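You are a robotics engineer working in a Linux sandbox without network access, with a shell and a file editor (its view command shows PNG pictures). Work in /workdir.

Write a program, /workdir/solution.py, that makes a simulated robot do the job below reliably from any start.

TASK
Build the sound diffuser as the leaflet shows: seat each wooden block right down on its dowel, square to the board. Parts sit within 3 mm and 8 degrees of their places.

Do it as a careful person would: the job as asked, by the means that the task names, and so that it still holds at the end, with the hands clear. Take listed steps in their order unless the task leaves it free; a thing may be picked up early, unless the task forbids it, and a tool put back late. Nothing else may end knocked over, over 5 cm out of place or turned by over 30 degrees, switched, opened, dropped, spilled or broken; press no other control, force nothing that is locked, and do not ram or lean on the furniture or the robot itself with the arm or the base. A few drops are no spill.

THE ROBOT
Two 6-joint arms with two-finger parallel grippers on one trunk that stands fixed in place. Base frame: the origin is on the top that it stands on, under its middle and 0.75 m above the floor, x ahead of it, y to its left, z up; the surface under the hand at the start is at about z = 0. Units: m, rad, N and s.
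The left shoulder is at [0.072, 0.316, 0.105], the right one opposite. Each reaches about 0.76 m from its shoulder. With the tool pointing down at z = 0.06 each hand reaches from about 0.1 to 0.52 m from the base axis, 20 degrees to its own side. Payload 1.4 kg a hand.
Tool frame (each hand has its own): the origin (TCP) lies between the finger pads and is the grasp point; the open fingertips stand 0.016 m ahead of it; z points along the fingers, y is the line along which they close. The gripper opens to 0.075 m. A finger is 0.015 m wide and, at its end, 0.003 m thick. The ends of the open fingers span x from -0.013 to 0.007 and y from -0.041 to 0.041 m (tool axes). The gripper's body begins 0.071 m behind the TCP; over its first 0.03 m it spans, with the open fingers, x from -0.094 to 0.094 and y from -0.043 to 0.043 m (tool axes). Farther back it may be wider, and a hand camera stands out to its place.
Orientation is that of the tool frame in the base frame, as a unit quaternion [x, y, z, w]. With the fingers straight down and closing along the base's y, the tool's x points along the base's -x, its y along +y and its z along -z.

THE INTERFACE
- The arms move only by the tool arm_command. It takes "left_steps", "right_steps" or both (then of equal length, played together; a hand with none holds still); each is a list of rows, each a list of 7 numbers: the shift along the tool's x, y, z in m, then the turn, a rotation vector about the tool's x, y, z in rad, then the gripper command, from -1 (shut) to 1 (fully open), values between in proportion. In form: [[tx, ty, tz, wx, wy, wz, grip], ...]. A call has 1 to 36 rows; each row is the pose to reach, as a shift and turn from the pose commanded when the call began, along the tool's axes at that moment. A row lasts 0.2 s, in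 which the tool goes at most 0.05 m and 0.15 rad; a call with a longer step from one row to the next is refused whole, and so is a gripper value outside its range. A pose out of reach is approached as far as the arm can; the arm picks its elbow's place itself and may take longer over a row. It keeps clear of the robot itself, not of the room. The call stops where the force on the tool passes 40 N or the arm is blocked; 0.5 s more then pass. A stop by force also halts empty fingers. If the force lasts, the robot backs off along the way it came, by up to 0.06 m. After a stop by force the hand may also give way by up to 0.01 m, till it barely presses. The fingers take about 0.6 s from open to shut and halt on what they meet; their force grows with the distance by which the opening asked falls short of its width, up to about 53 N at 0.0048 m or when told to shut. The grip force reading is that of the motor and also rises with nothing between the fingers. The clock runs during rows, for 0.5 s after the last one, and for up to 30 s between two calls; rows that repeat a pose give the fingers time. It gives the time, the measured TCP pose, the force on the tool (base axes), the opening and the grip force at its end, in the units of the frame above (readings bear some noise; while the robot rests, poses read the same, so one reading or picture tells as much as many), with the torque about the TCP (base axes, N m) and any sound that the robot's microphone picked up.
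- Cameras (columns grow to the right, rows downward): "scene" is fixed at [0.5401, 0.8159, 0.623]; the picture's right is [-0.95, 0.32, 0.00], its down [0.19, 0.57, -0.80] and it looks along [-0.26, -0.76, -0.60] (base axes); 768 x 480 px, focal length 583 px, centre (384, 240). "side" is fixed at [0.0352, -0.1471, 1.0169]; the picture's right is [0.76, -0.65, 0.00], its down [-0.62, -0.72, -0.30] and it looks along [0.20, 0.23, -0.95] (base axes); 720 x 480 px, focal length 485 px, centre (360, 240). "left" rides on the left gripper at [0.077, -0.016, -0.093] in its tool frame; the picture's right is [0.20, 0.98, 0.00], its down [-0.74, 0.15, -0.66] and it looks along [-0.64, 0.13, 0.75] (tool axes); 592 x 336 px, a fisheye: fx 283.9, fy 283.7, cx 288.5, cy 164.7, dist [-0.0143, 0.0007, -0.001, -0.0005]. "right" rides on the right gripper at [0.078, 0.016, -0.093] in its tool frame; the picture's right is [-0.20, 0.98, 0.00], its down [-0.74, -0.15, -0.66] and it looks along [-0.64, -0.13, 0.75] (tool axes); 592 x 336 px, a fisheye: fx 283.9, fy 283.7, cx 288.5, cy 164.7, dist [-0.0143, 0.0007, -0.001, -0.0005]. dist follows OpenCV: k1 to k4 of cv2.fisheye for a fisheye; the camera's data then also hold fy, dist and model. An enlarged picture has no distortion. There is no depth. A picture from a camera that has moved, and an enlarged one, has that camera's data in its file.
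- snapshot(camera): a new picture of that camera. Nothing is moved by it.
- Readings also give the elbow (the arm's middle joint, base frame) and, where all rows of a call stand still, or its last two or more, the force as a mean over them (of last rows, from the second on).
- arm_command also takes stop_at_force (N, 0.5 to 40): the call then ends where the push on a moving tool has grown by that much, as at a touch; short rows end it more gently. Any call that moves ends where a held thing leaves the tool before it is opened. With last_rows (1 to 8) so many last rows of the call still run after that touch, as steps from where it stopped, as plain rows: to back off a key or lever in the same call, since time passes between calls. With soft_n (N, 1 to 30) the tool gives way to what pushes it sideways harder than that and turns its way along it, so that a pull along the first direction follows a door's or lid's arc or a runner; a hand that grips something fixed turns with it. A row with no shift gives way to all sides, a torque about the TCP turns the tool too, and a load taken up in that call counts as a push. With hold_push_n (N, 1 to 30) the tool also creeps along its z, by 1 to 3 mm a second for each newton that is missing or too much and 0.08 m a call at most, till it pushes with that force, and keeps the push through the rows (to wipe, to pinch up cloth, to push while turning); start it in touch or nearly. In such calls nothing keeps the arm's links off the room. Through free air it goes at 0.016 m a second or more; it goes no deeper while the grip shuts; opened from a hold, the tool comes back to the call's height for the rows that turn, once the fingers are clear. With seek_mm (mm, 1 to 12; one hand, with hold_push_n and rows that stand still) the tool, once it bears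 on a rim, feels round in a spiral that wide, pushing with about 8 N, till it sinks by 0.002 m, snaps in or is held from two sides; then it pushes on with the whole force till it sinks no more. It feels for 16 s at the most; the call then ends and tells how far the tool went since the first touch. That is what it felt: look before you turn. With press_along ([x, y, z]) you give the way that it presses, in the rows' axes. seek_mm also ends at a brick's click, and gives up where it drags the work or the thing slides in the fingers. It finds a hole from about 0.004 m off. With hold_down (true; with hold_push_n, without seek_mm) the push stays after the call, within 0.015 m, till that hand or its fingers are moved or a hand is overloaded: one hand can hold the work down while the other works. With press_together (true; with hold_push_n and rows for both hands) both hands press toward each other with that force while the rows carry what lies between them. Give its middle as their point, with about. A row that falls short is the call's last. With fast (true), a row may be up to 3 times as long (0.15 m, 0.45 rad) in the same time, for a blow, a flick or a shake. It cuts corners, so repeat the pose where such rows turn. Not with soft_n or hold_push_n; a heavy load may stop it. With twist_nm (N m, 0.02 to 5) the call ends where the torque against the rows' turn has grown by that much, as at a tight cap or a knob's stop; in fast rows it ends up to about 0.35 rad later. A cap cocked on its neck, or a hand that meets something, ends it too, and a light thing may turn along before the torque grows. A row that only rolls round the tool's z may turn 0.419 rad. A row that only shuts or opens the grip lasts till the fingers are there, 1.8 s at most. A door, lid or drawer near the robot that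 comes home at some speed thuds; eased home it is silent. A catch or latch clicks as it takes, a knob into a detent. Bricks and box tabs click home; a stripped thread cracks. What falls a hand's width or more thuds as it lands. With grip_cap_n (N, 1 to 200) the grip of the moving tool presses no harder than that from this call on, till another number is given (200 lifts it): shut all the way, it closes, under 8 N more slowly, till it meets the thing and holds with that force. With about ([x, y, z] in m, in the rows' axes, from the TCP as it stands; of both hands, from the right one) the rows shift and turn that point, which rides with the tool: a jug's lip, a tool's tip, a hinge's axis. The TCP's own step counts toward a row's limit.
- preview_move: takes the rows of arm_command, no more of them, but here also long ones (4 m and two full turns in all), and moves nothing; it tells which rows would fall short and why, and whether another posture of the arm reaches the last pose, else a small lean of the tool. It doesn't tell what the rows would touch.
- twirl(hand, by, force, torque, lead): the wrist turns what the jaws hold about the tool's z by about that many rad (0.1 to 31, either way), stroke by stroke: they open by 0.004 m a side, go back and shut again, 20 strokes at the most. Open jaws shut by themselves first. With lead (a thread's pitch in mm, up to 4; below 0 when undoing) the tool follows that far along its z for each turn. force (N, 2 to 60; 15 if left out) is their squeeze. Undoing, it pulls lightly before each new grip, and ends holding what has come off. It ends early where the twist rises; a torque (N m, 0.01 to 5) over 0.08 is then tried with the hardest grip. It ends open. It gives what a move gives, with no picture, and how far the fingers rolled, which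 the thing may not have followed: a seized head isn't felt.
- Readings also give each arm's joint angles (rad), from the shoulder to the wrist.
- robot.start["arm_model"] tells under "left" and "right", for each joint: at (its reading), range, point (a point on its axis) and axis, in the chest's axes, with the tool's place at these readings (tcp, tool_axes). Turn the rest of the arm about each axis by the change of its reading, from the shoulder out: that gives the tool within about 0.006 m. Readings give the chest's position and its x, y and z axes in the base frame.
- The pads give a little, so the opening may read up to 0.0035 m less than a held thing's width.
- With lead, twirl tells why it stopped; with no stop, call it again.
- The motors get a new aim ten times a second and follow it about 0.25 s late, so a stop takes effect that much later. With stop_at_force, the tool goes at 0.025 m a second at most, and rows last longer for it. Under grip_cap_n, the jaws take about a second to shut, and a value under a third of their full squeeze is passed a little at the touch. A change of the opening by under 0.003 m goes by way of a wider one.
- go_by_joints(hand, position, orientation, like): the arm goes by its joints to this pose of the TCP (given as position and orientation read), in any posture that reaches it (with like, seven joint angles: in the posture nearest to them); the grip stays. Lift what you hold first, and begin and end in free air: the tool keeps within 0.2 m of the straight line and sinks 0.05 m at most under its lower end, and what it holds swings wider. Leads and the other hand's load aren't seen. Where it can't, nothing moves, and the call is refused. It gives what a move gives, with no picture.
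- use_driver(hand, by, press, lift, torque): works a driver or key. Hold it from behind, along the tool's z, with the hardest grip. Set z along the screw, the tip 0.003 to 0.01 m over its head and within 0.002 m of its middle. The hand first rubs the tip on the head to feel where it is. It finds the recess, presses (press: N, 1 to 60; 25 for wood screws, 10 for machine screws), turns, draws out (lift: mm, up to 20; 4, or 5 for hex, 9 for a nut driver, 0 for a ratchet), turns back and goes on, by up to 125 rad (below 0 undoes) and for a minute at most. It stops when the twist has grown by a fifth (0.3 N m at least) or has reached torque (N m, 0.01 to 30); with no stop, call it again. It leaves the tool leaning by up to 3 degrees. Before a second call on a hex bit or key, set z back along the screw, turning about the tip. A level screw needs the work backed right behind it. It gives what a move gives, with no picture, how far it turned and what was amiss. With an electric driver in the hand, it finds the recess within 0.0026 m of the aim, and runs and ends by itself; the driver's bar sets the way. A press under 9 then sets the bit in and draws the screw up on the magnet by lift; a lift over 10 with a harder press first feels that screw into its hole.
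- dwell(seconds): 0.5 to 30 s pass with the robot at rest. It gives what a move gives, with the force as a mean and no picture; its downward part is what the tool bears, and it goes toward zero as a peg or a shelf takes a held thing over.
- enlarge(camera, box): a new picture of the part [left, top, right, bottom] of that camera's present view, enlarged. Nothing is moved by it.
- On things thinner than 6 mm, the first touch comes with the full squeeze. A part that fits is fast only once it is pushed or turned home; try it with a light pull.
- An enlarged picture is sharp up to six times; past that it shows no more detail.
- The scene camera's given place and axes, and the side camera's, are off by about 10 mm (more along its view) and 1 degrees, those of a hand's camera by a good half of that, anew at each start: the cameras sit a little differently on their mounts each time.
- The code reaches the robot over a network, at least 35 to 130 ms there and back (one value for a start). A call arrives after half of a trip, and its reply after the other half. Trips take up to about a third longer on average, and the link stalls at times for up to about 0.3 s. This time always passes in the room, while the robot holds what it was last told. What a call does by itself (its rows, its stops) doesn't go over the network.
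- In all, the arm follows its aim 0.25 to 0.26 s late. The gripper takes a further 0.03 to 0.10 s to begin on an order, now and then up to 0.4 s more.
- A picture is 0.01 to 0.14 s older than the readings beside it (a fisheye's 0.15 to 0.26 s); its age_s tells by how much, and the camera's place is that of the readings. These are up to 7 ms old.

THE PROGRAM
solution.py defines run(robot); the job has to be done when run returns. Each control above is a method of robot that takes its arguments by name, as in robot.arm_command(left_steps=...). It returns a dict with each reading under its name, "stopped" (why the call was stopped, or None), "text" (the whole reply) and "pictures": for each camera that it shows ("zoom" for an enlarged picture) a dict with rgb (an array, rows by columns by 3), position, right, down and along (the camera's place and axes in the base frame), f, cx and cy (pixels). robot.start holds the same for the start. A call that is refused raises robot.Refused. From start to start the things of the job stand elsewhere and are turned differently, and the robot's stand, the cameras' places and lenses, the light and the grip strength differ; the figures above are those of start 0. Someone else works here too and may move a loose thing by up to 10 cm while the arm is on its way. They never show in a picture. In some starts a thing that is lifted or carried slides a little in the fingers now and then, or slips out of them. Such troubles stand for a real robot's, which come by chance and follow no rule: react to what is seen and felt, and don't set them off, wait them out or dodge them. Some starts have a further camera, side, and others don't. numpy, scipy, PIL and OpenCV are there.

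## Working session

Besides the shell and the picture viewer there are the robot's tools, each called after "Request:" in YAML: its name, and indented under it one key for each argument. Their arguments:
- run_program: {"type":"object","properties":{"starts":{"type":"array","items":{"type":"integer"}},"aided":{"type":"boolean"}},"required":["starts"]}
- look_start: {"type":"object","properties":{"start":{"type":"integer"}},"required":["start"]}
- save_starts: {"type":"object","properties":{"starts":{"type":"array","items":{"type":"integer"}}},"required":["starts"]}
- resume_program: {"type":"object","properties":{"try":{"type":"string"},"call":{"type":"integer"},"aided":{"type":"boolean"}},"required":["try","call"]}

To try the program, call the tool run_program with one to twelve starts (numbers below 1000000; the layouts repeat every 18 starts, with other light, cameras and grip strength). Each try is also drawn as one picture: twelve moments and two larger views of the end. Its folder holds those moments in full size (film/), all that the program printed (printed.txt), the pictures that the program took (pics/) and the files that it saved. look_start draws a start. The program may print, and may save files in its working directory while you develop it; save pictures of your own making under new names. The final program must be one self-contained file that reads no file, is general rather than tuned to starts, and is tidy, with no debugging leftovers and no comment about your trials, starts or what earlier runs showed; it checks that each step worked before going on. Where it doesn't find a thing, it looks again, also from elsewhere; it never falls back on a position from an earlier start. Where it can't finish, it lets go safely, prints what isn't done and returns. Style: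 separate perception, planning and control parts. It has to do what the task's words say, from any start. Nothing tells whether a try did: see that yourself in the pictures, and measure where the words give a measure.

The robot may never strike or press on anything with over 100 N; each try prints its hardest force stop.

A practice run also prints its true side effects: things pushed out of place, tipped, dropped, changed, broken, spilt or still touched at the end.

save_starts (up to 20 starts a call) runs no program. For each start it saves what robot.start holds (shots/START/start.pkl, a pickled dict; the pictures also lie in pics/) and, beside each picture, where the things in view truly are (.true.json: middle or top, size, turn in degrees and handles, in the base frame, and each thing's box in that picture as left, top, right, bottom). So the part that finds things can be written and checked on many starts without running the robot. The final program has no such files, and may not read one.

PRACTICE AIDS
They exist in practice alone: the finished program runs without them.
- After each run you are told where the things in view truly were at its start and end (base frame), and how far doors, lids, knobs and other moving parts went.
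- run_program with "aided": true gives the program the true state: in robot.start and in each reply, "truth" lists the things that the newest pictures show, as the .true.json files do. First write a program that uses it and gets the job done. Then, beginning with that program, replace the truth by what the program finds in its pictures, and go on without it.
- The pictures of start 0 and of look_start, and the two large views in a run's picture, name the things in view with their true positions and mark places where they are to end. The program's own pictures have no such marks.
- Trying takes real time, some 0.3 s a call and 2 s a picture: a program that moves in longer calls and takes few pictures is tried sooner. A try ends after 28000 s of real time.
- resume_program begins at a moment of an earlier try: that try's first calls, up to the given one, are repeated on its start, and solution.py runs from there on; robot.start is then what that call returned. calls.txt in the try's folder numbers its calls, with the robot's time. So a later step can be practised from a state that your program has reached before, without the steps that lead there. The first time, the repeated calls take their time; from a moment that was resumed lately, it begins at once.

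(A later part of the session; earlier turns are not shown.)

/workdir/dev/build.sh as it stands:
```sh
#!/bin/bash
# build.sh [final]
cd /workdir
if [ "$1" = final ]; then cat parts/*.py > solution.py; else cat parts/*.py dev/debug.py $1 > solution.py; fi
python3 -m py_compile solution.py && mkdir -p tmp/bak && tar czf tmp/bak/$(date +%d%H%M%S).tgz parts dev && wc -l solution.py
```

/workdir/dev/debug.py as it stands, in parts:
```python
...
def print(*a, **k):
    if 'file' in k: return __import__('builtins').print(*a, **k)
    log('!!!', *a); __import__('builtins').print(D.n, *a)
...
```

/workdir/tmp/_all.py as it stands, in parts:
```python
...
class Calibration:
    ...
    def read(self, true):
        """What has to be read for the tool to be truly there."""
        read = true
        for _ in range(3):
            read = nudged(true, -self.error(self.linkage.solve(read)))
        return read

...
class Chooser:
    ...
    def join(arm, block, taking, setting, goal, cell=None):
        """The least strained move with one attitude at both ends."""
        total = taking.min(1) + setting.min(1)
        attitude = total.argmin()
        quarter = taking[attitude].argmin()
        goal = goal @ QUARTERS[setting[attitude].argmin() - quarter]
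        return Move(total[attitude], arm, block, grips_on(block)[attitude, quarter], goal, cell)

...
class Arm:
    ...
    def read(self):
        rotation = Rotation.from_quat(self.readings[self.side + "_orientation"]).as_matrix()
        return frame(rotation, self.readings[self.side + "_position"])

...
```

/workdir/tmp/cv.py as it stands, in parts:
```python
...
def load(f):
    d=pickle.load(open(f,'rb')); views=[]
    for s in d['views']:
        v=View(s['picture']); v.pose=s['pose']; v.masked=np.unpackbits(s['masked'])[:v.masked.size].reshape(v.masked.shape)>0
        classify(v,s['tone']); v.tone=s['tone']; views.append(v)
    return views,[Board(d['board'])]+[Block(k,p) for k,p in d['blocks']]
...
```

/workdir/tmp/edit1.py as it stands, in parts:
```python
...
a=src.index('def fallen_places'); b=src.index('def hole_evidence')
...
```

Request:
run_program:
  starts: [110,111,112,113,114,115,116,117,118,119]

```text
start 110: the program ran to its end; ended at 747 s after 431 calls; force stops 0; side effects: none; picture: runs/029_start110/film.png
truly, at the start (base frame, m): short wooden block middle [0.217, -0.221, 0.015], turned 116.0 degrees; short wooden block middle [0.169, 0.149, 0.015], turned -89.0 degrees; short wooden block middle [0.236, 0.155, 0.015], turned -106.0 degrees; medium wooden block middle [0.399, -0.214, 0.028], turned -115.0 degrees; medium wooden block middle [0.337, 0.262, 0.028], turned 78.0 degrees; medium wooden block middle [0.449, -0.326, 0.028], turned -101.0 degrees; long wooden block middle [0.174, -0.11, 0.04], turned 23.0 degrees; long wooden block middle [0.455, 0.121, 0.04], turned -117.0 degrees; long wooden block middle [0.338, -0.295, 0.04], turned -34.0 degrees; long wooden block middle [0.343, 0.179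, 0.04], turned -76.0 degrees; longest wooden block middle [0.518, 0.21, 0.053], turned -69.0 degrees; longest wooden block middle [0.409, 0.26, 0.053], turned -60.0 degrees; longest wooden block middle [0.468, -0.225, 0.053], turned -177.0 degrees; body sleeve middle [0.45, -0.395, 0.032], turned -90.0 degrees; trim ring middle [0.31, -0.395, 0.005], turned -90.0 degrees; head grille middle [0.41, -0.485, 0.035], turned -90.0 degrees
truly, at the end (base frame, m): short wooden block middle [0.308, 0.042, 0.033], turned 0.0 degrees; short wooden block middle [0.391, 0.0, 0.033], turned 0.0 degrees; short wooden block middle [0.349, -0.041, 0.033], turned 180.0 degrees; medium wooden block middle [0.349, 0.042, 0.046], turned -90.0 degrees; medium wooden block middle [0.432, 0.001, 0.046], turned 89.0 degrees; medium wooden block middle [0.308, -0.083, 0.046], turned -180.0 degrees; long wooden block middle [0.391, -0.041, 0.058], turned 0.0 degrees; long wooden block middle [0.432, 0.042, 0.058], turned -180.0 degrees; long wooden block middle [0.349, -0.082, 0.058], turned -90.0 degrees; long wooden block middle [0.308, 0.001, 0.058], turned -90.0 degrees; longest wooden block middle [0.35, 0.001, 0.071], turned -91.0 degrees; longest wooden block middle [0.432, -0.041, 0.071], turned -91.0 degrees; longest wooden block middle [0.391, -0.082, 0.071], turned 180.0 degrees; transformer can middle [0.28, -0.485, 0.015], turned -90.0 degrees; red tape gun middle [0.164, 0.654, 0.029], turned 10.0 degrees; address label middle [0.385, 0.71, 0.075], turned -90.0 degrees
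All thirteen blocks are seated.

start 111: the program ran to its end; ended at 717 s after 413 calls; force stops 0; side effects: none; picture: runs/029_start111/film.png
truly, at the start (base frame, m): short wooden block middle [0.093, -0.067, 0.015], turned 169.0 degrees; short wooden block middle [0.163, 0.278, 0.015], turned -161.0 degrees; short wooden block middle [0.203, 0.142, 0.015], turned -59.0 degrees; medium wooden block middle [0.329, -0.123, 0.028], turned 9.0 degrees; medium wooden block middle [0.294, 0.433, 0.028], turned -36.0 degrees; medium wooden block middle [0.437, -0.192, 0.028], turned -30.0 degrees; long wooden block middle [0.128, 0.069, 0.04], turned -67.0 degrees; long wooden block middle [0.432, 0.261, 0.04], turned -96.0 degrees; long wooden block middle [0.363, -0.205, 0.04], turned -53.0 degrees; long wooden block middle [0.327, 0.277, 0.04], turned -107.0 degrees; longest wooden block middle [0.523, 0.308, 0.053], turned -45.0 degrees; longest wooden block middle [0.433, 0.359, 0.053], turned -60.0 degrees; longest wooden block middle [0.45, -0.084, 0.053], turned 20.0 degrees; body sleeve middle [0.45, -0.295, 0.032], turned -90.0 degrees; head grille middle [0.41, -0.385, 0.035], turned -90.0 degrees; trim ring middle [0.31, -0.295, 0.005], turned -90.0 degrees
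truly, at the end (base frame, m): short wooden block middle [0.308, 0.142, 0.033], turned -90.0 degrees; short wooden block middle [0.391, 0.101, 0.033], turned -90.0 degrees; short wooden block middle [0.349, 0.059, 0.033], turned -90.0 degrees; medium wooden block middle [0.432, 0.101, 0.046], turned 90.0 degrees; medium wooden block middle [0.349, 0.142, 0.046], turned -90.0 degrees; medium wooden block middle [0.308, 0.018, 0.046], turned -91.0 degrees; long wooden block middle [0.391, 0.059, 0.058], turned 90.0 degrees; long wooden block middle [0.432, 0.142, 0.058], turned -180.0 degrees; long wooden block middle [0.35, 0.018, 0.058], turned -90.0 degrees; long wooden block middle [0.308, 0.101, 0.058], turned 179.0 degrees; longest wooden block middle [0.432, 0.059, 0.071], turned -90.0 degrees; longest wooden block middle [0.349, 0.101, 0.071], turned -90.0 degrees; longest wooden block middle [0.391, 0.018, 0.071], turned 90.0 degrees; microphone chassis on its stand middle [0.38, -0.52, 0.056], turned -90.0 degrees; red tape gun middle [0.164, 0.754, 0.029], turned 10.0 degrees; head grille middle [0.41, -0.385, 0.035], turned -90.0 degrees
All thirteen blocks are seated.

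start 112: the program ran to its end; ended at 781 s after 457 calls; force stops 0; side effects: none; picture: runs/029_start112/film.png
truly, at the start (base frame, m): short wooden block middle [0.081, -0.089, 0.015], turned 59.0 degrees; short wooden block middle [0.225, 0.313, 0.015], turned -103.0 degrees; short wooden block middle [0.159, 0.213, 0.015], turned -93.0 degrees; medium wooden block middle [0.324, -0.084, 0.028], turned -107.0 degrees; medium wooden block middle [0.406, 0.422, 0.028], turned -44.0 degrees; medium wooden block middle [0.394, -0.169, 0.028], turned -106.0 degrees; long wooden block middle [0.183, -0.04, 0.04], turned 28.0 degrees; long wooden block middle [0.415, 0.238, 0.04], turned -97.0 degrees; long wooden block middle [0.323, -0.219, 0.04], turned -116.0 degrees; long wooden block middle [0.225, 0.164, 0.04], turned -116.0 degrees; longest wooden block middle [0.493, 0.257, 0.053], turned -87.0 degrees; longest wooden block middle [0.342, 0.351, 0.053], turned -65.0 degrees; longest wooden block middle [0.424, -0.095, 0.053], turned -71.0 degrees; body sleeve middle [0.45, -0.295, 0.032], turned -90.0 degrees; head grille middle [0.41, -0.385, 0.035], turned -90.0 degrees; trim ring middle [0.31, -0.295, 0.005], turned -90.0 degrees
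truly, at the end (base frame, m): short wooden block middle [0.349, 0.059, 0.033], turned 0.0 degrees; short wooden block middle [0.391, 0.101, 0.033], turned 180.0 degrees; short wooden block middle [0.308, 0.142, 0.033], turned 180.0 degrees; medium wooden block middle [0.349, 0.142, 0.046], turned 1.0 degrees; medium wooden block middle [0.432, 0.101, 0.046], turned 0.0 degrees; medium wooden block middle [0.308, 0.018, 0.046], turned -180.0 degrees; long wooden block middle [0.349, 0.018, 0.058], turned 0.0 degrees; long wooden block middle [0.432, 0.142, 0.058], turned 180.0 degrees; long wooden block middle [0.308, 0.101, 0.058], turned -90.0 degrees; long wooden block middle [0.391, 0.059, 0.058], turned 90.0 degrees; longest wooden block middle [0.349, 0.101, 0.071], turned -90.0 degrees; longest wooden block middle [0.432, 0.059, 0.071], turned -90.0 degrees; longest wooden block middle [0.391, 0.018, 0.071], turned -90.0 degrees; microphone chassis on its stand middle [0.38, -0.52, 0.056], turned -90.0 degrees; transformer can middle [0.28, -0.385, 0.015], turned -90.0 degrees; head grille middle [0.41, -0.385, 0.035], turned -90.0 degrees
the long block left the left hand
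All thirteen blocks are seated.

start 113: the program ran to its end; ended at 693 s after 404 calls; force stops 0; side effects: none; picture: runs/029_start113/film.png
truly, at the start (base frame, m): short wooden block middle [0.176, -0.185, 0.015], turned -52.0 degrees; short wooden block middle [0.164, 0.315, 0.015], turned -107.0 degrees; short wooden block middle [0.204, 0.177, 0.015], turned 177.0 degrees; medium wooden block middle [0.279, -0.068, 0.028], turned -50.0 degrees; medium wooden block middle [0.372, 0.312, 0.028], turned -91.0 degrees; medium wooden block middle [0.481, -0.204, 0.028], turned -100.0 degrees; long wooden block middle [0.139, -0.023, 0.04], turned 13.0 degrees; long wooden block middle [0.426, 0.222, 0.04], turned -67.0 degrees; long wooden block middle [0.287, -0.174, 0.04], turned 10.0 degrees; long wooden block middle [0.335, 0.22, 0.04], turned -72.0 degrees; longest wooden block middle [0.494, 0.24, 0.053], turned 71.0 degrees; longest wooden block middle [0.434, 0.339, 0.053], turned 176.0 degrees; longest wooden block middle [0.462, -0.068, 0.053], turned 13.0 degrees; body sleeve middle [0.45, -0.295, 0.032], turned -90.0 degrees; head grille middle [0.41, -0.385, 0.035], turned -90.0 degrees; trim ring middle [0.31, -0.295, 0.005], turned -90.0 degrees
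truly, at the end (base frame, m): short wooden block middle [0.349, 0.059, 0.033], turned -90.0 degrees; short wooden block middle [0.308, 0.142, 0.033], turned 89.0 degrees; short wooden block middle [0.391, 0.101, 0.033], turned 180.0 degrees; medium wooden block middle [0.432, 0.101, 0.046], turned 0.0 degrees; medium wooden block middle [0.349, 0.142, 0.046], turned -91.0 degrees; medium wooden block middle [0.308, 0.018, 0.046], turned -90.0 degrees; long wooden block middle [0.308, 0.101, 0.058], turned 90.0 degrees; long wooden block middle [0.391, 0.059, 0.058], turned -90.0 degrees; long wooden block middle [0.349, 0.018, 0.058], turned 0.0 degrees; long wooden block middle [0.432, 0.142, 0.058], turned -180.0 degrees; longest wooden block middle [0.349, 0.101, 0.071], turned 90.0 degrees; longest wooden block middle [0.432, 0.059, 0.071], turned 180.0 degrees; longest wooden block middle [0.391, 0.018, 0.071], turned 90.0 degrees; microphone chassis on its stand middle [0.38, -0.52, 0.056], turned -90.0 degrees; transformer can middle [0.28, -0.385, 0.015], turned -90.0 degrees; head grille middle [0.41, -0.385, 0.035], turned -90.0 degrees
All thirteen blocks are seated.

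start 114: the program ran to its end; ended at 729 s after 429 calls; force stops 0; side effects: none; picture: runs/029_start114/film.png
truly, at the start (base frame, m): short wooden block middle [0.22, -0.229, 0.015], turned 64.0 degrees; short wooden block middle [0.305, 0.386, 0.015], turned -13.0 degrees; short wooden block middle [0.159, 0.159, 0.015], turned -109.0 degrees; medium wooden block middle [0.346, -0.082, 0.028], turned -80.0 degrees; medium wooden block middle [0.264, 0.319, 0.028], turned -68.0 degrees; medium wooden block middle [0.434, -0.201, 0.028], turned -87.0 degrees; long wooden block middle [0.221, -0.057, 0.04], turned 151.0 degrees; long wooden block middle [0.408, 0.239, 0.04], turned -131.0 degrees; long wooden block middle [0.346, -0.166, 0.04], turned -59.0 degrees; long wooden block middle [0.314, 0.252, 0.04], turned -80.0 degrees; longest wooden block middle [0.486, 0.254, 0.053], turned -98.0 degrees; longest wooden block middle [0.412, 0.353, 0.053], turned -92.0 degrees; longest wooden block middle [0.451, -0.092, 0.053], turned -100.0 degrees; body sleeve middle [0.45, -0.295, 0.032], turned -90.0 degrees; head grille middle [0.41, -0.385, 0.035], turned -90.0 degrees; trim ring middle [0.31, -0.295, 0.005], turned -90.0 degrees
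truly, at the end (base frame, m): short wooden block middle [0.349, 0.059, 0.033], turned 90.0 degrees; short wooden block middle [0.308, 0.142, 0.033], turned -90.0 degrees; short wooden block middle [0.391, 0.101, 0.033], turned -89.0 degrees; medium wooden block middle [0.432, 0.101, 0.046], turned -90.0 degrees; medium wooden block middle [0.349, 0.142, 0.046], turned 0.0 degrees; medium wooden block middle [0.308, 0.018, 0.046], turned -90.0 degrees; long wooden block middle [0.432, 0.142, 0.058], turned -180.0 degrees; long wooden block middle [0.308, 0.1, 0.058], turned -90.0 degrees; long wooden block middle [0.349, 0.018, 0.058], turned -90.0 degrees; long wooden block middle [0.391, 0.059, 0.058], turned -90.0 degrees; longest wooden block middle [0.349, 0.101, 0.071], turned -90.0 degrees; longest wooden block middle [0.432, 0.059, 0.071], turned -90.0 degrees; longest wooden block middle [0.391, 0.018, 0.071], turned -90.0 degrees; microphone chassis on its stand middle [0.38, -0.52, 0.056], turned -90.0 degrees; transformer can middle [0.28, -0.385, 0.015], turned -90.0 degrees; red tape gun middle [0.164, 0.754, 0.029], turned 10.0 degrees
the medium block left the right hand
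All thirteen blocks are seated.

start 115: the program ran to its end; ended at 686 s after 432 calls; force stops 1, the hardest at 40 N; side effects: none; picture: runs/029_start115/film.png
truly, at the start (base frame, m): short wooden block middle [0.171, -0.08, 0.015], turned -66.0 degrees; short wooden block middle [0.168, 0.403, 0.015], turned -95.0 degrees; short wooden block middle [0.246, 0.395, 0.015], turned -104.0 degrees; medium wooden block middle [0.27, 0.037, 0.028], turned -79.0 degrees; medium wooden block middle [0.333, 0.529, 0.028], turned -106.0 degrees; medium wooden block middle [0.356, 0.0, 0.028], turned 116.0 degrees; long wooden block middle [0.177, 0.062, 0.04], turned -53.0 degrees; long wooden block middle [0.455, 0.38, 0.04], turned -88.0 degrees; long wooden block middle [0.3, -0.072, 0.04], turned -118.0 degrees; long wooden block middle [0.328, 0.326, 0.04], turned -72.0 degrees; longest wooden block middle [0.537, 0.412, 0.053], turned -71.0 degrees; longest wooden block middle [0.341, 0.414, 0.053], turned -101.0 degrees; longest wooden block middle [0.443, 0.037, 0.053], turned 117.0 degrees; head grille middle [0.41, -0.285, 0.035], turned -90.0 degrees; body sleeve middle [0.45, -0.195, 0.032], turned -90.0 degrees; transformer can middle [0.28, -0.285, 0.015], turned -90.0 degrees
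truly, at the end (base frame, m): short wooden block middle [0.391, 0.201, 0.033], turned -89.0 degrees; short wooden block middle [0.35, 0.159, 0.033], turned 86.0 degrees; short wooden block middle [0.308, 0.242, 0.033], turned 180.0 degrees; medium wooden block middle [0.308, 0.118, 0.046], turned -90.0 degrees; medium wooden block middle [0.433, 0.201, 0.046], turned -90.0 degrees; medium wooden block middle [0.35, 0.242, 0.046], turned 180.0 degrees; long wooden block middle [0.391, 0.159, 0.058], turned -2.0 degrees; long wooden block middle [0.308, 0.201, 0.058], turned -89.0 degrees; long wooden block middle [0.433, 0.242, 0.058], turned -90.0 degrees; long wooden block middle [0.35, 0.118, 0.058], turned -90.0 degrees; longest wooden block middle [0.35, 0.201, 0.071], turned -90.0 degrees; longest wooden block middle [0.391, 0.118, 0.071], turned 180.0 degrees; longest wooden block middle [0.433, 0.159, 0.071], turned 179.0 degrees; microphone chassis on its stand middle [0.38, -0.42, 0.056], turned -90.0 degrees; transformer can middle [0.28, -0.285, 0.015], turned -90.0 degrees; head grille middle [0.41, -0.285, 0.035], turned -90.0 degrees
the left hand met something: stopped in row 3 (left hand): the force on the tool passed its limit at 40 N (the readings are from after the stop); the commanded pose is now the measured one
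All thirteen blocks are seated.

start 116: the program ran to its end; ended at 777 s after 457 calls; force stops 0; side effects: none; picture: runs/029_start116/film.png
truly, at the start (base frame, m): short wooden block middle [0.191, -0.057, 0.015], turned 96.0 degrees; short wooden block middle [0.183, 0.283, 0.015], turned -58.0 degrees; short wooden block middle [0.258, 0.321, 0.015], turned -120.0 degrees; medium wooden block middle [0.422, -0.059, 0.028], turned -128.0 degrees; medium wooden block middle [0.3, 0.468, 0.028], turned -47.0 degrees; medium wooden block middle [0.466, -0.149, 0.028], turned -71.0 degrees; long wooden block middle [0.13, 0.065, 0.04], turned -103.0 degrees; long wooden block middle [0.415, 0.313, 0.04], turned -96.0 degrees; long wooden block middle [0.347, -0.125, 0.04], turned -15.0 degrees; long wooden block middle [0.348, 0.34, 0.04], turned -95.0 degrees; longest wooden block middle [0.474, 0.307, 0.053], turned -89.0 degrees; longest wooden block middle [0.461, 0.429, 0.053], turned -125.0 degrees; longest wooden block middle [0.497, -0.054, 0.053], turned 104.0 degrees; head grille middle [0.41, -0.335, 0.035], turned -90.0 degrees; body sleeve middle [0.45, -0.245, 0.032], turned -90.0 degrees; trim ring middle [0.31, -0.245, 0.005], turned -90.0 degrees
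truly, at the end (base frame, m): short wooden block middle [0.391, 0.151, 0.033], turned 90.0 degrees; short wooden block middle [0.308, 0.192, 0.033], turned 0.0 degrees; short wooden block middle [0.349, 0.109, 0.033], turned 90.0 degrees; medium wooden block middle [0.432, 0.151, 0.046], turned -90.0 degrees; medium wooden block middle [0.349, 0.192, 0.046], turned -90.0 degrees; medium wooden block middle [0.308, 0.068, 0.046], turned -90.0 degrees; long wooden block middle [0.432, 0.192, 0.058], turned -90.0 degrees; long wooden block middle [0.308, 0.151, 0.058], turned -90.0 degrees; long wooden block middle [0.349, 0.068, 0.058], turned -90.0 degrees; long wooden block middle [0.391, 0.109, 0.058], turned -90.0 degrees; longest wooden block middle [0.432, 0.109, 0.071], turned -90.0 degrees; longest wooden block middle [0.349, 0.151, 0.071], turned 180.0 degrees; longest wooden block middle [0.391, 0.068, 0.071], turned 90.0 degrees; microphone chassis on its stand middle [0.38, -0.47, 0.056], turned -90.0 degrees; transformer can middle [0.28, -0.335, 0.015], turned -90.0 degrees; head grille middle [0.41, -0.335, 0.035], turned -90.0 degrees
there is no free way for the left arm
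the long block left the left hand
All thirteen blocks are seated.

start 117: the program ran to its end; ended at 647 s after 390 calls; force stops 0; side effects: none; picture: runs/029_start117/film.png
truly, at the start (base frame, m): short wooden block middle [0.169, -0.141, 0.015], turned 166.0 degrees; short wooden block middle [0.345, 0.301, 0.015], turned -50.0 degrees; short wooden block middle [0.225, 0.324, 0.015], turned -74.0 degrees; medium wooden block middle [0.234, 0.032, 0.028], turned -99.0 degrees; medium wooden block middle [0.338, 0.375, 0.028], turned 19.0 degrees; medium wooden block middle [0.369, -0.122, 0.028], turned -59.0 degrees; long wooden block middle [0.138, 0.082, 0.04], turned -32.0 degrees; long wooden block middle [0.419, 0.316, 0.04], turned -86.0 degrees; long wooden block middle [0.255, -0.06, 0.04], turned 164.0 degrees; long wooden block middle [0.211, 0.202, 0.04], turned -87.0 degrees; longest wooden block middle [0.502, 0.342, 0.053], turned -168.0 degrees; longest wooden block middle [0.507, 0.405, 0.053], turned 87.0 degrees; longest wooden block middle [0.443, -0.052, 0.053], turned -169.0 degrees; head grille middle [0.41, -0.335, 0.035], turned -90.0 degrees; body sleeve middle [0.45, -0.245, 0.032], turned -90.0 degrees; trim ring middle [0.31, -0.245, 0.005], turned -90.0 degrees
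truly, at the end (base frame, m): short wooden block middle [0.391, 0.151, 0.033], turned -90.0 degrees; short wooden block middle [0.308, 0.192, 0.033], turned -90.0 degrees; short wooden block middle [0.35, 0.109, 0.033], turned -90.0 degrees; medium wooden block middle [0.432, 0.151, 0.046], turned 0.0 degrees; medium wooden block middle [0.35, 0.192, 0.046], turned 0.0 degrees; medium wooden block middle [0.308, 0.067, 0.046], turned -90.0 degrees; long wooden block middle [0.391, 0.109, 0.058], turned 90.0 degrees; long wooden block middle [0.308, 0.151, 0.058], turned -90.0 degrees; long wooden block middle [0.432, 0.192, 0.058], turned -90.0 degrees; long wooden block middle [0.349, 0.068, 0.058], turned -90.0 degrees; longest wooden block middle [0.432, 0.109, 0.071], turned -180.0 degrees; longest wooden block middle [0.35, 0.151, 0.071], turned 90.0 degrees; longest wooden block middle [0.391, 0.068, 0.071], turned -90.0 degrees; microphone chassis on its stand middle [0.38, -0.47, 0.056], turned -90.0 degrees; transformer can middle [0.28, -0.335, 0.015], turned -90.0 degrees; head grille middle [0.41, -0.335, 0.035], turned -90.0 degrees
All thirteen blocks are seated.

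start 118: the program ran to its end; ended at 731 s after 415 calls; force stops 0; side effects: none; picture: runs/029_start118/film.png
truly, at the start (base frame, m): short wooden block middle [0.119, -0.149, 0.015], turned -64.0 degrees; short wooden block middle [0.18, 0.246, 0.015], turned -53.0 degrees; short wooden block middle [0.208, 0.128, 0.015], turned -10.0 degrees; medium wooden block middle [0.334, -0.086, 0.028], turned -76.0 degrees; medium wooden block middle [0.342, 0.349, 0.028], turned -98.0 degrees; medium wooden block middle [0.354, -0.219, 0.028], turned -101.0 degrees; long wooden block middle [0.237, -0.091, 0.04], turned 49.0 degrees; long wooden block middle [0.416, 0.241, 0.04], turned -119.0 degrees; long wooden block middle [0.345, -0.154, 0.04], turned -83.0 degrees; long wooden block middle [0.325, 0.238, 0.04], turned -89.0 degrees; longest wooden block middle [0.546, 0.267, 0.053], turned -63.0 degrees; longest wooden block middle [0.464, 0.32, 0.053], turned -70.0 degrees; longest wooden block middle [0.441, -0.094, 0.053], turned -83.0 degrees; body sleeve middle [0.45, -0.295, 0.032], turned -90.0 degrees; head grille middle [0.41, -0.385, 0.035], turned -90.0 degrees; trim ring middle [0.31, -0.295, 0.005], turned -90.0 degrees
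truly, at the end (base frame, m): short wooden block middle [0.349, 0.059, 0.033], turned 0.0 degrees; short wooden block middle [0.308, 0.142, 0.033], turned 0.0 degrees; short wooden block middle [0.391, 0.101, 0.033], turned -90.0 degrees; medium wooden block middle [0.433, 0.101, 0.046], turned 0.0 degrees; medium wooden block middle [0.349, 0.142, 0.046], turned -180.0 degrees; medium wooden block middle [0.308, 0.018, 0.046], turned -180.0 degrees; long wooden block middle [0.308, 0.101, 0.058], turned -180.0 degrees; long wooden block middle [0.391, 0.059, 0.058], turned 180.0 degrees; long wooden block middle [0.349, 0.018, 0.058], turned -90.0 degrees; long wooden block middle [0.432, 0.142, 0.058], turned -90.0 degrees; longest wooden block middle [0.432, 0.059, 0.071], turned -90.0 degrees; longest wooden block middle [0.349, 0.101, 0.071], turned -90.0 degrees; longest wooden block middle [0.391, 0.018, 0.071], turned -90.0 degrees; microphone chassis on its stand middle [0.38, -0.52, 0.056], turned -90.0 degrees; transformer can middle [0.28, -0.385, 0.015], turned -90.0 degrees; red tape gun middle [0.164, 0.754, 0.029], turned 10.0 degrees
the short block is not where it was
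All thirteen blocks are seated.

start 119: the program ran to its end; ended at 849 s after 491 calls; force stops 0; side effects: none; picture: runs/029_start119/film.png
truly, at the start (base frame, m): short wooden block middle [0.159, -0.136, 0.015], turned 143.0 degrees; short wooden block middle [0.15, 0.27, 0.015], turned -44.0 degrees; short wooden block middle [0.251, 0.227, 0.015], turned -116.0 degrees; medium wooden block middle [0.209, -0.039, 0.028], turned -96.0 degrees; medium wooden block middle [0.174, 0.367, 0.028], turned 139.0 degrees; medium wooden block middle [0.435, -0.171, 0.028], turned -111.0 degrees; long wooden block middle [0.198, 0.041, 0.04], turned 37.0 degrees; long wooden block middle [0.447, 0.278, 0.04], turned -82.0 degrees; long wooden block middle [0.241, -0.208, 0.04], turned 160.0 degrees; long wooden block middle [0.377, 0.219, 0.04], turned -103.0 degrees; longest wooden block middle [0.514, 0.279, 0.053], turned -108.0 degrees; longest wooden block middle [0.475, 0.389, 0.053], turned 77.0 degrees; longest wooden block middle [0.415, -0.064, 0.053], turned 165.0 degrees; body sleeve middle [0.45, -0.295, 0.032], turned -90.0 degrees; head grille middle [0.41, -0.385, 0.035], turned -90.0 degrees; trim ring middle [0.31, -0.295, 0.005], turned -90.0 degrees
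truly, at the end (base frame, m): short wooden block middle [0.349, 0.059, 0.033], turned -180.0 degrees; short wooden block middle [0.391, 0.1, 0.033], turned 90.0 degrees; short wooden block middle [0.308, 0.142, 0.033], turned 180.0 degrees; medium wooden block middle [0.432, 0.101, 0.046], turned 0.0 degrees; medium wooden block middle [0.349, 0.142, 0.046], turned 180.0 degrees; medium wooden block middle [0.308, 0.018, 0.046], turned 0.0 degrees; long wooden block middle [0.432, 0.142, 0.058], turned 90.0 degrees; long wooden block middle [0.349, 0.018, 0.058], turned -90.0 degrees; long wooden block middle [0.308, 0.101, 0.058], turned 180.0 degrees; long wooden block middle [0.391, 0.059, 0.058], turned 0.0 degrees; longest wooden block middle [0.432, 0.059, 0.071], turned -90.0 degrees; longest wooden block middle [0.349, 0.101, 0.071], turned 90.0 degrees; longest wooden block middle [0.391, 0.018, 0.071], turned 89.0 degrees; microphone chassis on its stand middle [0.38, -0.52, 0.056], turned -90.0 degrees; transformer can middle [0.28, -0.385, 0.015], turned -90.0 degrees; head grille middle [0.41, -0.385, 0.035], turned -90.0 degrees
there is no free way for the left arm
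there is no free way for the left arm
All thirteen blocks are seated.
```

```bash
cd /workdir && md5sum solution.py && ls runs/029_start115 && ls runs/029_start115/pics | wc -l && cat runs/029_start115/printed.txt | cut -c1-250 && grep -n -i "passed its limit\|stopped" runs/029_start115/calls.txt | cut -c1-220 | head; head -5 runs/029_start115/calls.txt | cut -c1-250
```

```text
c1f475de41839067fbb499a3e868498a  solution.py
calls.txt
film
film.png
pics
printed.txt
solution.py
256
the left hand met something: stopped in row 3 (left hand): the force on the tool passed its limit at 40 N (the readings are from after the stop); the commanded pose is now the measured one
All thirteen blocks are seated.
1 2.3 s arm_command
2 2.4 s preview_move
3 6.1 s arm_command
4 8.1 s arm_command
5 8.2 s preview_move
```

View /workdir/runs/029_start115/film.png

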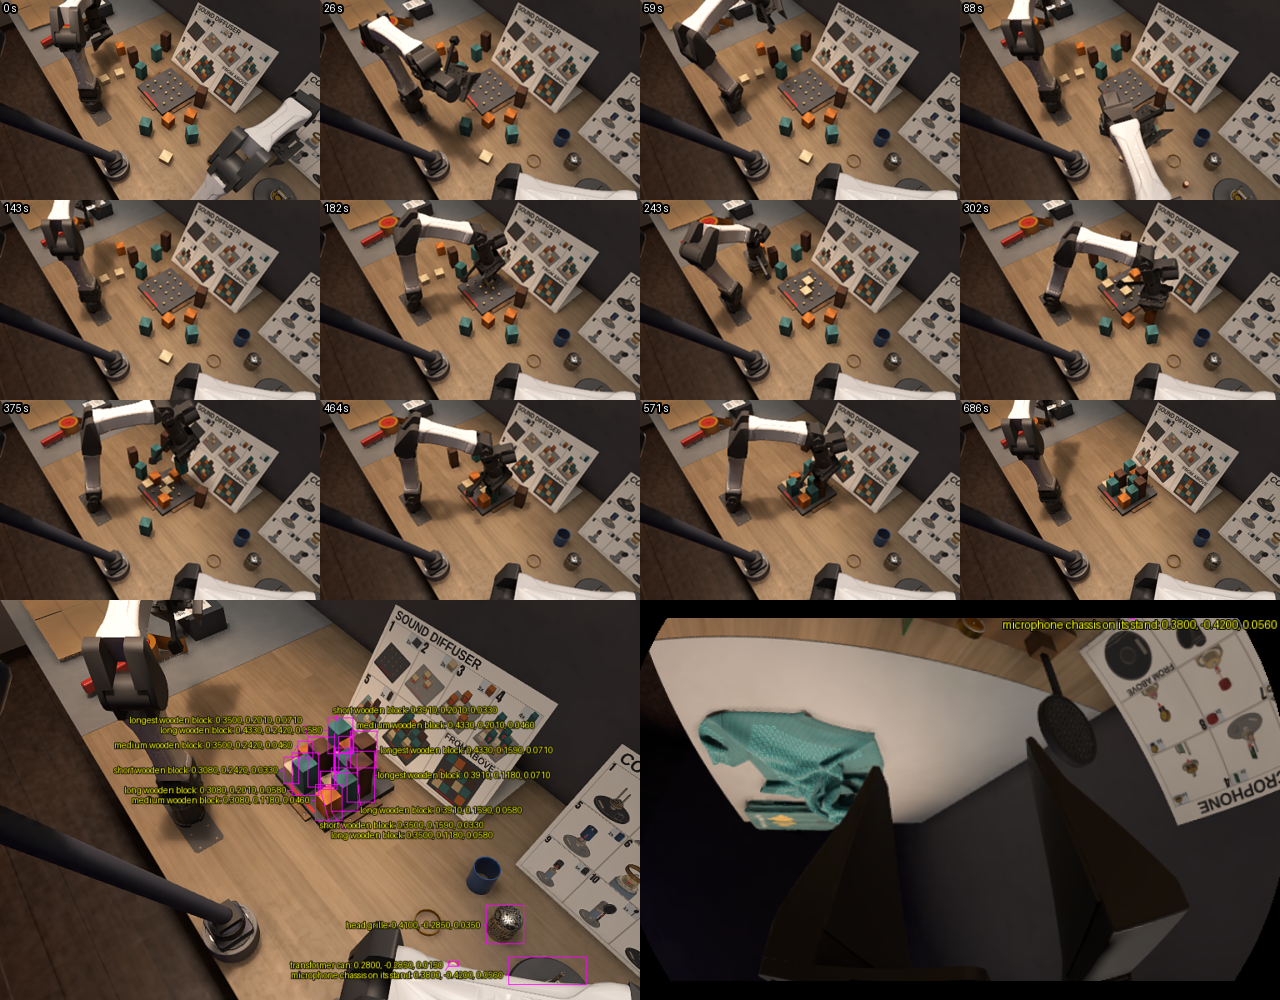

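```bash
cd /workdir && dev/build.sh
```

```text
2467 solution.py
```

Request:
run_program:
  starts: [115]
  aided: true

```text
start 115: the program ran to its end; ended at 670 s after 402 calls; force stops 0; side effects: none; picture: runs/030_start115/film.png
truly, at the start (base frame, m): short wooden block middle [0.171, -0.08, 0.015], turned -66.0 degrees; short wooden block middle [0.168, 0.403, 0.015], turned -95.0 degrees; short wooden block middle [0.246, 0.395, 0.015], turned -104.0 degrees; medium wooden block middle [0.27, 0.037, 0.028], turned -79.0 degrees; medium wooden block middle [0.333, 0.529, 0.028], turned -106.0 degrees; medium wooden block middle [0.356, 0.0, 0.028], turned 116.0 degrees; long wooden block middle [0.177, 0.062, 0.04], turned -53.0 degrees; long wooden block middle [0.455, 0.38, 0.04], turned -88.0 degrees; long wooden block middle [0.3, -0.072, 0.04], turned -118.0 degrees; long wooden block middle [0.328, 0.326, 0.04], turned -72.0 degrees; longest wooden block middle [0.537, 0.412, 0.053], turned -71.0 degrees; longest wooden block middle [0.341, 0.414, 0.053], turned -101.0 degrees; longest wooden block middle [0.443, 0.037, 0.053], turned 117.0 degrees; head grille middle [0.41, -0.285, 0.035], turned -90.0 degrees; body sleeve middle [0.45, -0.195, 0.032], turned -90.0 degrees; transformer can middle [0.28, -0.285, 0.015], turned -90.0 degrees
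truly, at the end (base frame, m): short wooden block middle [0.308, 0.242, 0.033], turned -90.0 degrees; short wooden block middle [0.349, 0.159, 0.033], turned 90.0 degrees; short wooden block middle [0.391, 0.201, 0.033], turned -180.0 degrees; medium wooden block middle [0.349, 0.242, 0.046], turned -89.0 degrees; medium wooden block middle [0.432, 0.201, 0.046], turned -89.0 degrees; medium wooden block middle [0.308, 0.118, 0.046], turned 90.0 degrees; long wooden block middle [0.391, 0.159, 0.058], turned 0.0 degrees; long wooden block middle [0.308, 0.201, 0.058], turned -90.0 degrees; long wooden block middle [0.432, 0.242, 0.058], turned -90.0 degrees; long wooden block middle [0.35, 0.118, 0.058], turned -90.0 degrees; longest wooden block middle [0.349, 0.201, 0.071], turned -89.0 degrees; longest wooden block middle [0.391, 0.118, 0.071], turned 180.0 degrees; longest wooden block middle [0.432, 0.159, 0.071], turned -180.0 degrees; microphone chassis on its stand middle [0.38, -0.42, 0.056], turned -90.0 degrees; transformer can middle [0.28, -0.285, 0.015], turned -90.0 degrees; head grille middle [0.41, -0.285, 0.035], turned -90.0 degrees
402 All thirteen blocks are seated.
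```

```bash
cd /workdir && cp tmp/final_v1.py solution.py && md5sum solution.py && R=$(ls -d runs/*_start115 | tail -1) && echo $R && grep -n "!!!\|###\|cmd " $R/log.txt | sed 's/np.float64//g' | cut -c1-230
```

```text
c1f475de41839067fbb499a3e868498a  solution.py
runs/030_start115
202:[402 670s] !!! All thirteen blocks are seated.
```

```bash
cd /workdir && ls runs/029_start115/pics | sed -n '1,4p;100,104p'; python3 - <<'EOF'
import glob,json,os,re
import numpy as np
calls=[l.split() for l in open('/workdir/runs/029_start115/calls.txt')]
s=''.join({'arm_command':'a','preview_move':'p','snapshot':'S','enlarge':'E'}.get(c[3],'?') for c in calls)
for i in range(0,len(s),60): print(i+1,calls[i][1],s[i:i+60])
fs=sorted(glob.glob('/workdir/runs/029_start115/pics/*.json'))
print(open(fs[60]).read()[:500])
EOF
```

```text
000_left.json
000_left.png
000_right.json
000_right.png
187_left.png
189_left.json
189_left.png
191_left.json
191_left.png
1 2.3 apaapaEEEEEEpaaaSpaSpaaaSpaSpaSpaapaaaSpaaSpaSpaaaSpaSpaapaa
61 152.2 SaSaSaaSapaSaaSaaSaaaaSpaaSaSaSaSapaaSaaaaaSaaaaSpaaSaSaSaaS
121 245.2 apaaSaaSaaaaSapaSaSaSaSapaSaaSaaaaSpaSaSaSaaaSapaSaaSaaaaSpa
181 334.0 SaSaSaaSapaSaaaSaaaaSpaSaSaSaSapaaSaaaSaaaaSpaSaSaSaaSapaaSa
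241 416.6 aaaaaSaaaaaSaaaaSapaSaSaSaaSapaSaaSaaaaSpaSaSaSaaSapaSaaaaSa
301 499.6 aaaSpaSaSaSaaSapaSaaaaSaaaaSpaSaSaSaaSapaaSaaaaSaaaaSpaSaSaS
361 586.8 aSapaSaaaaaaSaaSaaaaaaSaaaaSpaSaaaaaaSpaSaSaSaSapaSaaSaaSaSa
421 667.1 aaaSpaSpaSpa
{"position": [0.1977, 0.1097, 0.1793], "right": [-0.2006, 0.9785, -0.0492], "down": [0.5693, 0.1573, 0.8069], "along": [0.7973, 0.1338, -0.5887], "f": 283.9, "cx": 288.5, "cy": 164.7, "fy": 283.7, "dist": [-0.0143, 0.0007, -0.001, -0.0005], "model": "fisheye", "age_s": 0.216}
```

```bash
cd /workdir && sed -n '360,392p' runs/029_start115/calls.txt | awk '{printf "%s:%s(%s) ", $1, $2, substr($4,1,1)}'; echo; ls runs/029_start115/pics | grep -E "^(3[5-9][0-9])_.*png" | tr '\n' ' '; python3 - <<'EOF'
import glob,cv2,json,numpy as np,os
fs=[f for f in sorted(glob.glob('/workdir/runs/029_start115/pics/*_left.png')) if 358<=int(os.path.basename(f)[:3])<=390]
ims=[]
for f in fs:
    im=cv2.imread(f); im=(255*(im/255)**.65).astype(np.uint8)
    j=json.load(open(f[:-3]+'json')); print(os.path.basename(f),j['position'],j['along'])
    cv2.putText(im,os.path.basename(f)[:3],(5,20),0,.7,(0,255,255),2); ims.append(im)
ims=ims[:9]
while len(ims)%3: ims.append(ims[0]*0)
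cv2.imwrite('/workdir/tmp/a.png',np.vstack([np.hstack(ims[i:i+3]) for i in range(0,len(ims),3)]))
EOF
```

```text
360:585.2(s) 361:586.8(a) 362:586.9(s) 363:589.0(a) 364:589.2(p) 365:593.9(a) 366:594.0(s) 367:596.4(a) 368:597.6(a) 369:598.8(a) 370:600.0(a) 371:601.1(a) 372:602.3(a) 373:602.4(s) 374:603.9(a) 375:605.1(a) 376:605.2(s) 377:608.4(a) 378:609.6(a) 379:610.8(a) 380:612.0(a) 381:613.1(a) 382:614.3(a) 383:614.4(s) 384:616.1(a) 385:617.2(a) 386:618.4(a) 387:620.8(a) 388:620.9(s) 389:621.9(p) 390:626.9(a) 391:627.0(s) 392:628.6(a) 
353_left.png 357_left.png 362_left.png 367_left.png 371_left.png 373_left.png 375_left.png 378_left.png 383_left.png 388_left.png 394_left.png 397_left.png 399_left.png 362_left.png [0.3223, 0.152, 0.1944] [0.8768, 0.1262, -0.4639]
367_left.png [0.3088, 0.1516, 0.2052] [0.8774, 0.1193, -0.4648]
371_left.png [0.3374, 0.2927, 0.222] [0.0024, 0.8175, -0.5758]
373_left.png [0.3411, 0.2995, 0.197] [-0.0111, 0.8193, -0.5733]
375_left.png [0.3431, 0.3087, 0.1729] [-0.0112, 0.818, -0.5751]
378_left.png [0.3443, 0.3081, 0.1719] [-0.0068, 0.8196, -0.5729]
383_left.png [0.3063, 0.0984, 0.2297] [0.799, 0.1351, -0.586]
388_left.png [0.2929, 0.1107, 0.2131] [0.7986, 0.1304, -0.5876]
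```

View /workdir/tmp/a.png

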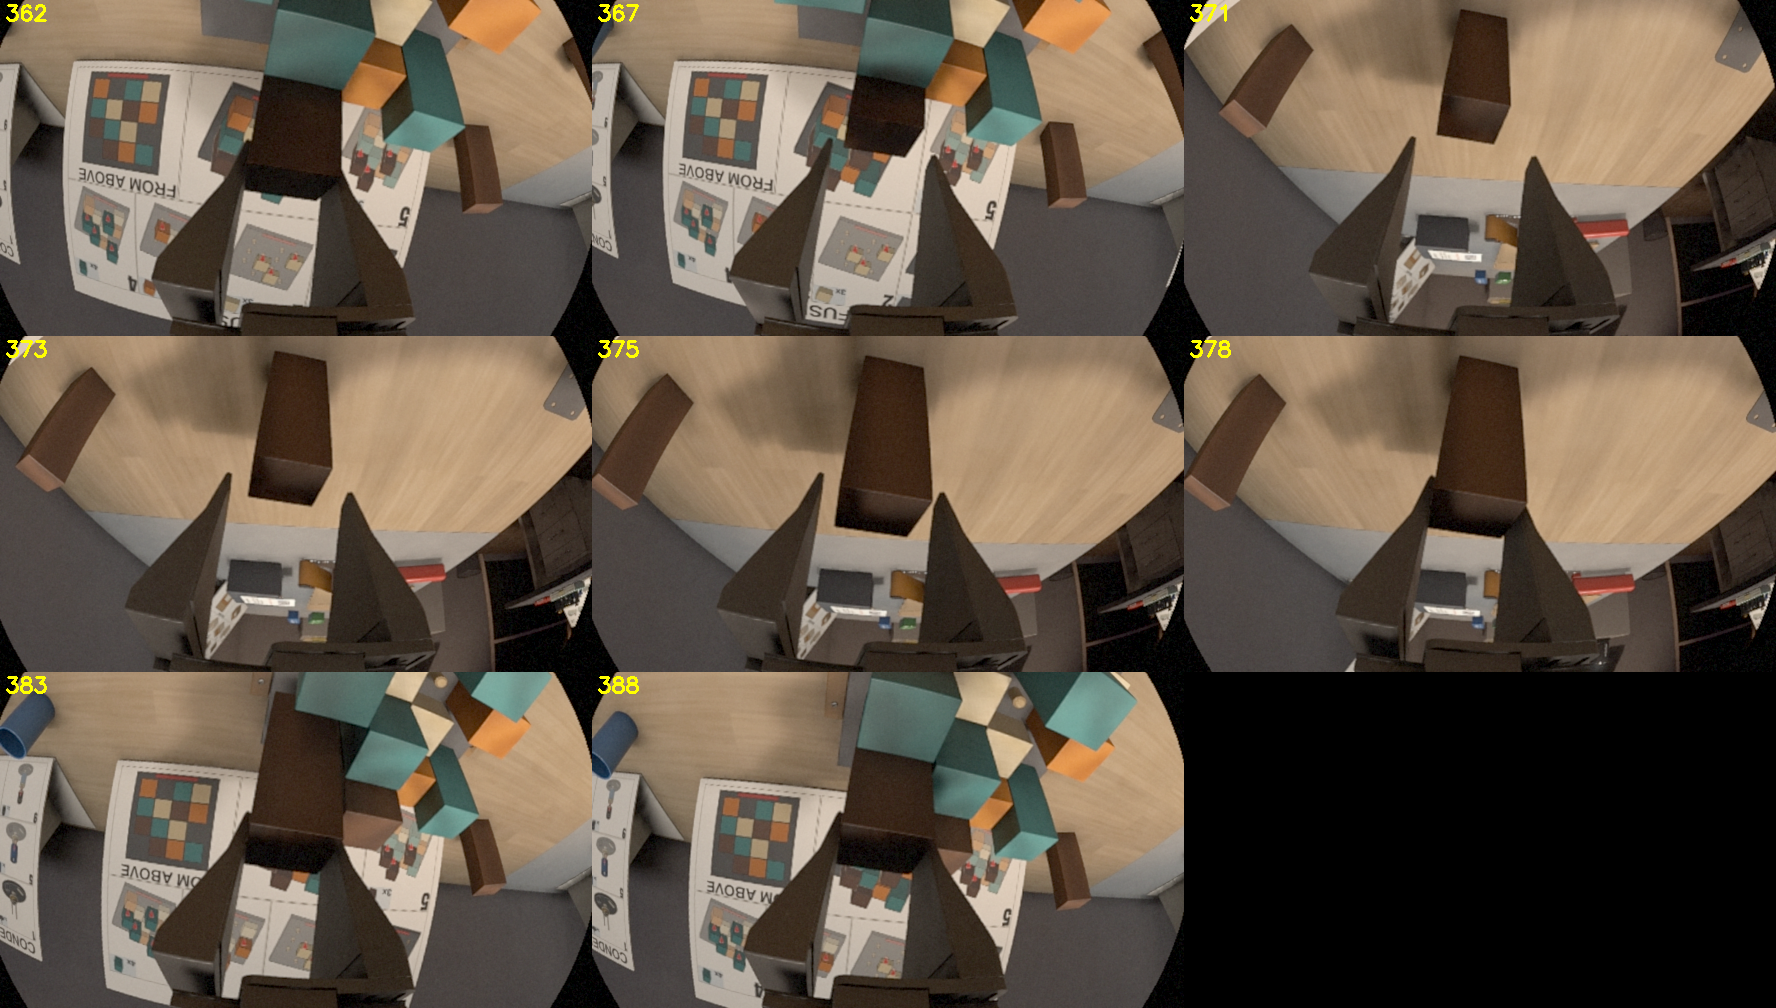

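```bash
cd /workdir && python3 - <<'EOF'
import glob,cv2,json,numpy as np,os
calls=[l.split() for l in open('/workdir/runs/029_start115/calls.txt')]
k=0; m={}
for c in calls:
    if c[3]!='preview_move': k+=1; m[k]=int(c[0])
have={int(os.path.basename(f)[:3]):f for f in glob.glob('/workdir/runs/029_start115/pics/*_left.png')}
ims=[]
for n in sorted(have):
    if n in m and 360<=m[n]<=400:
        f=have[n]; im=cv2.imread(f); im=(255*(im/255)**.65).astype(np.uint8)
        j=json.load(open(f[:-3]+'json')); print(n,'call',m[n],calls[m[n]-1][3],j['position'])
        cv2.putText(im,f'call {m[n]}',(5,20),0,.7,(0,255,255),2); ims.append(im)
ims=ims[:9]
while len(ims)%3: ims.append(ims[0]*0)
cv2.imwrite('/workdir/tmp/a.png',np.vstack([np.hstack(ims[i:i+3]) for i in range(0,len(ims),3)]))
EOF
```

```text
322 call 361 arm_command [0.3472, 0.36, 0.1748]
324 call 363 arm_command [0.3551, 0.3617, 0.1469]
327 call 367 arm_command [0.3565, 0.3612, 0.1467]
332 call 372 arm_command [0.1965, 0.1799, 0.2024]
337 call 377 arm_command [0.2082, 0.1909, 0.1874]
342 call 382 arm_command [0.1963, 0.1935, 0.198]
345 call 385 arm_command [0.3742, 0.1604, 0.2019]
347 call 387 arm_command [0.3785, 0.1515, 0.1824]
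349 call 390 arm_command [0.3827, 0.1421, 0.1556]
353 call 394 arm_command [0.3837, 0.1409, 0.1552]
357 call 398 snapshot [0.3356, 0.1381, 0.2104]
```

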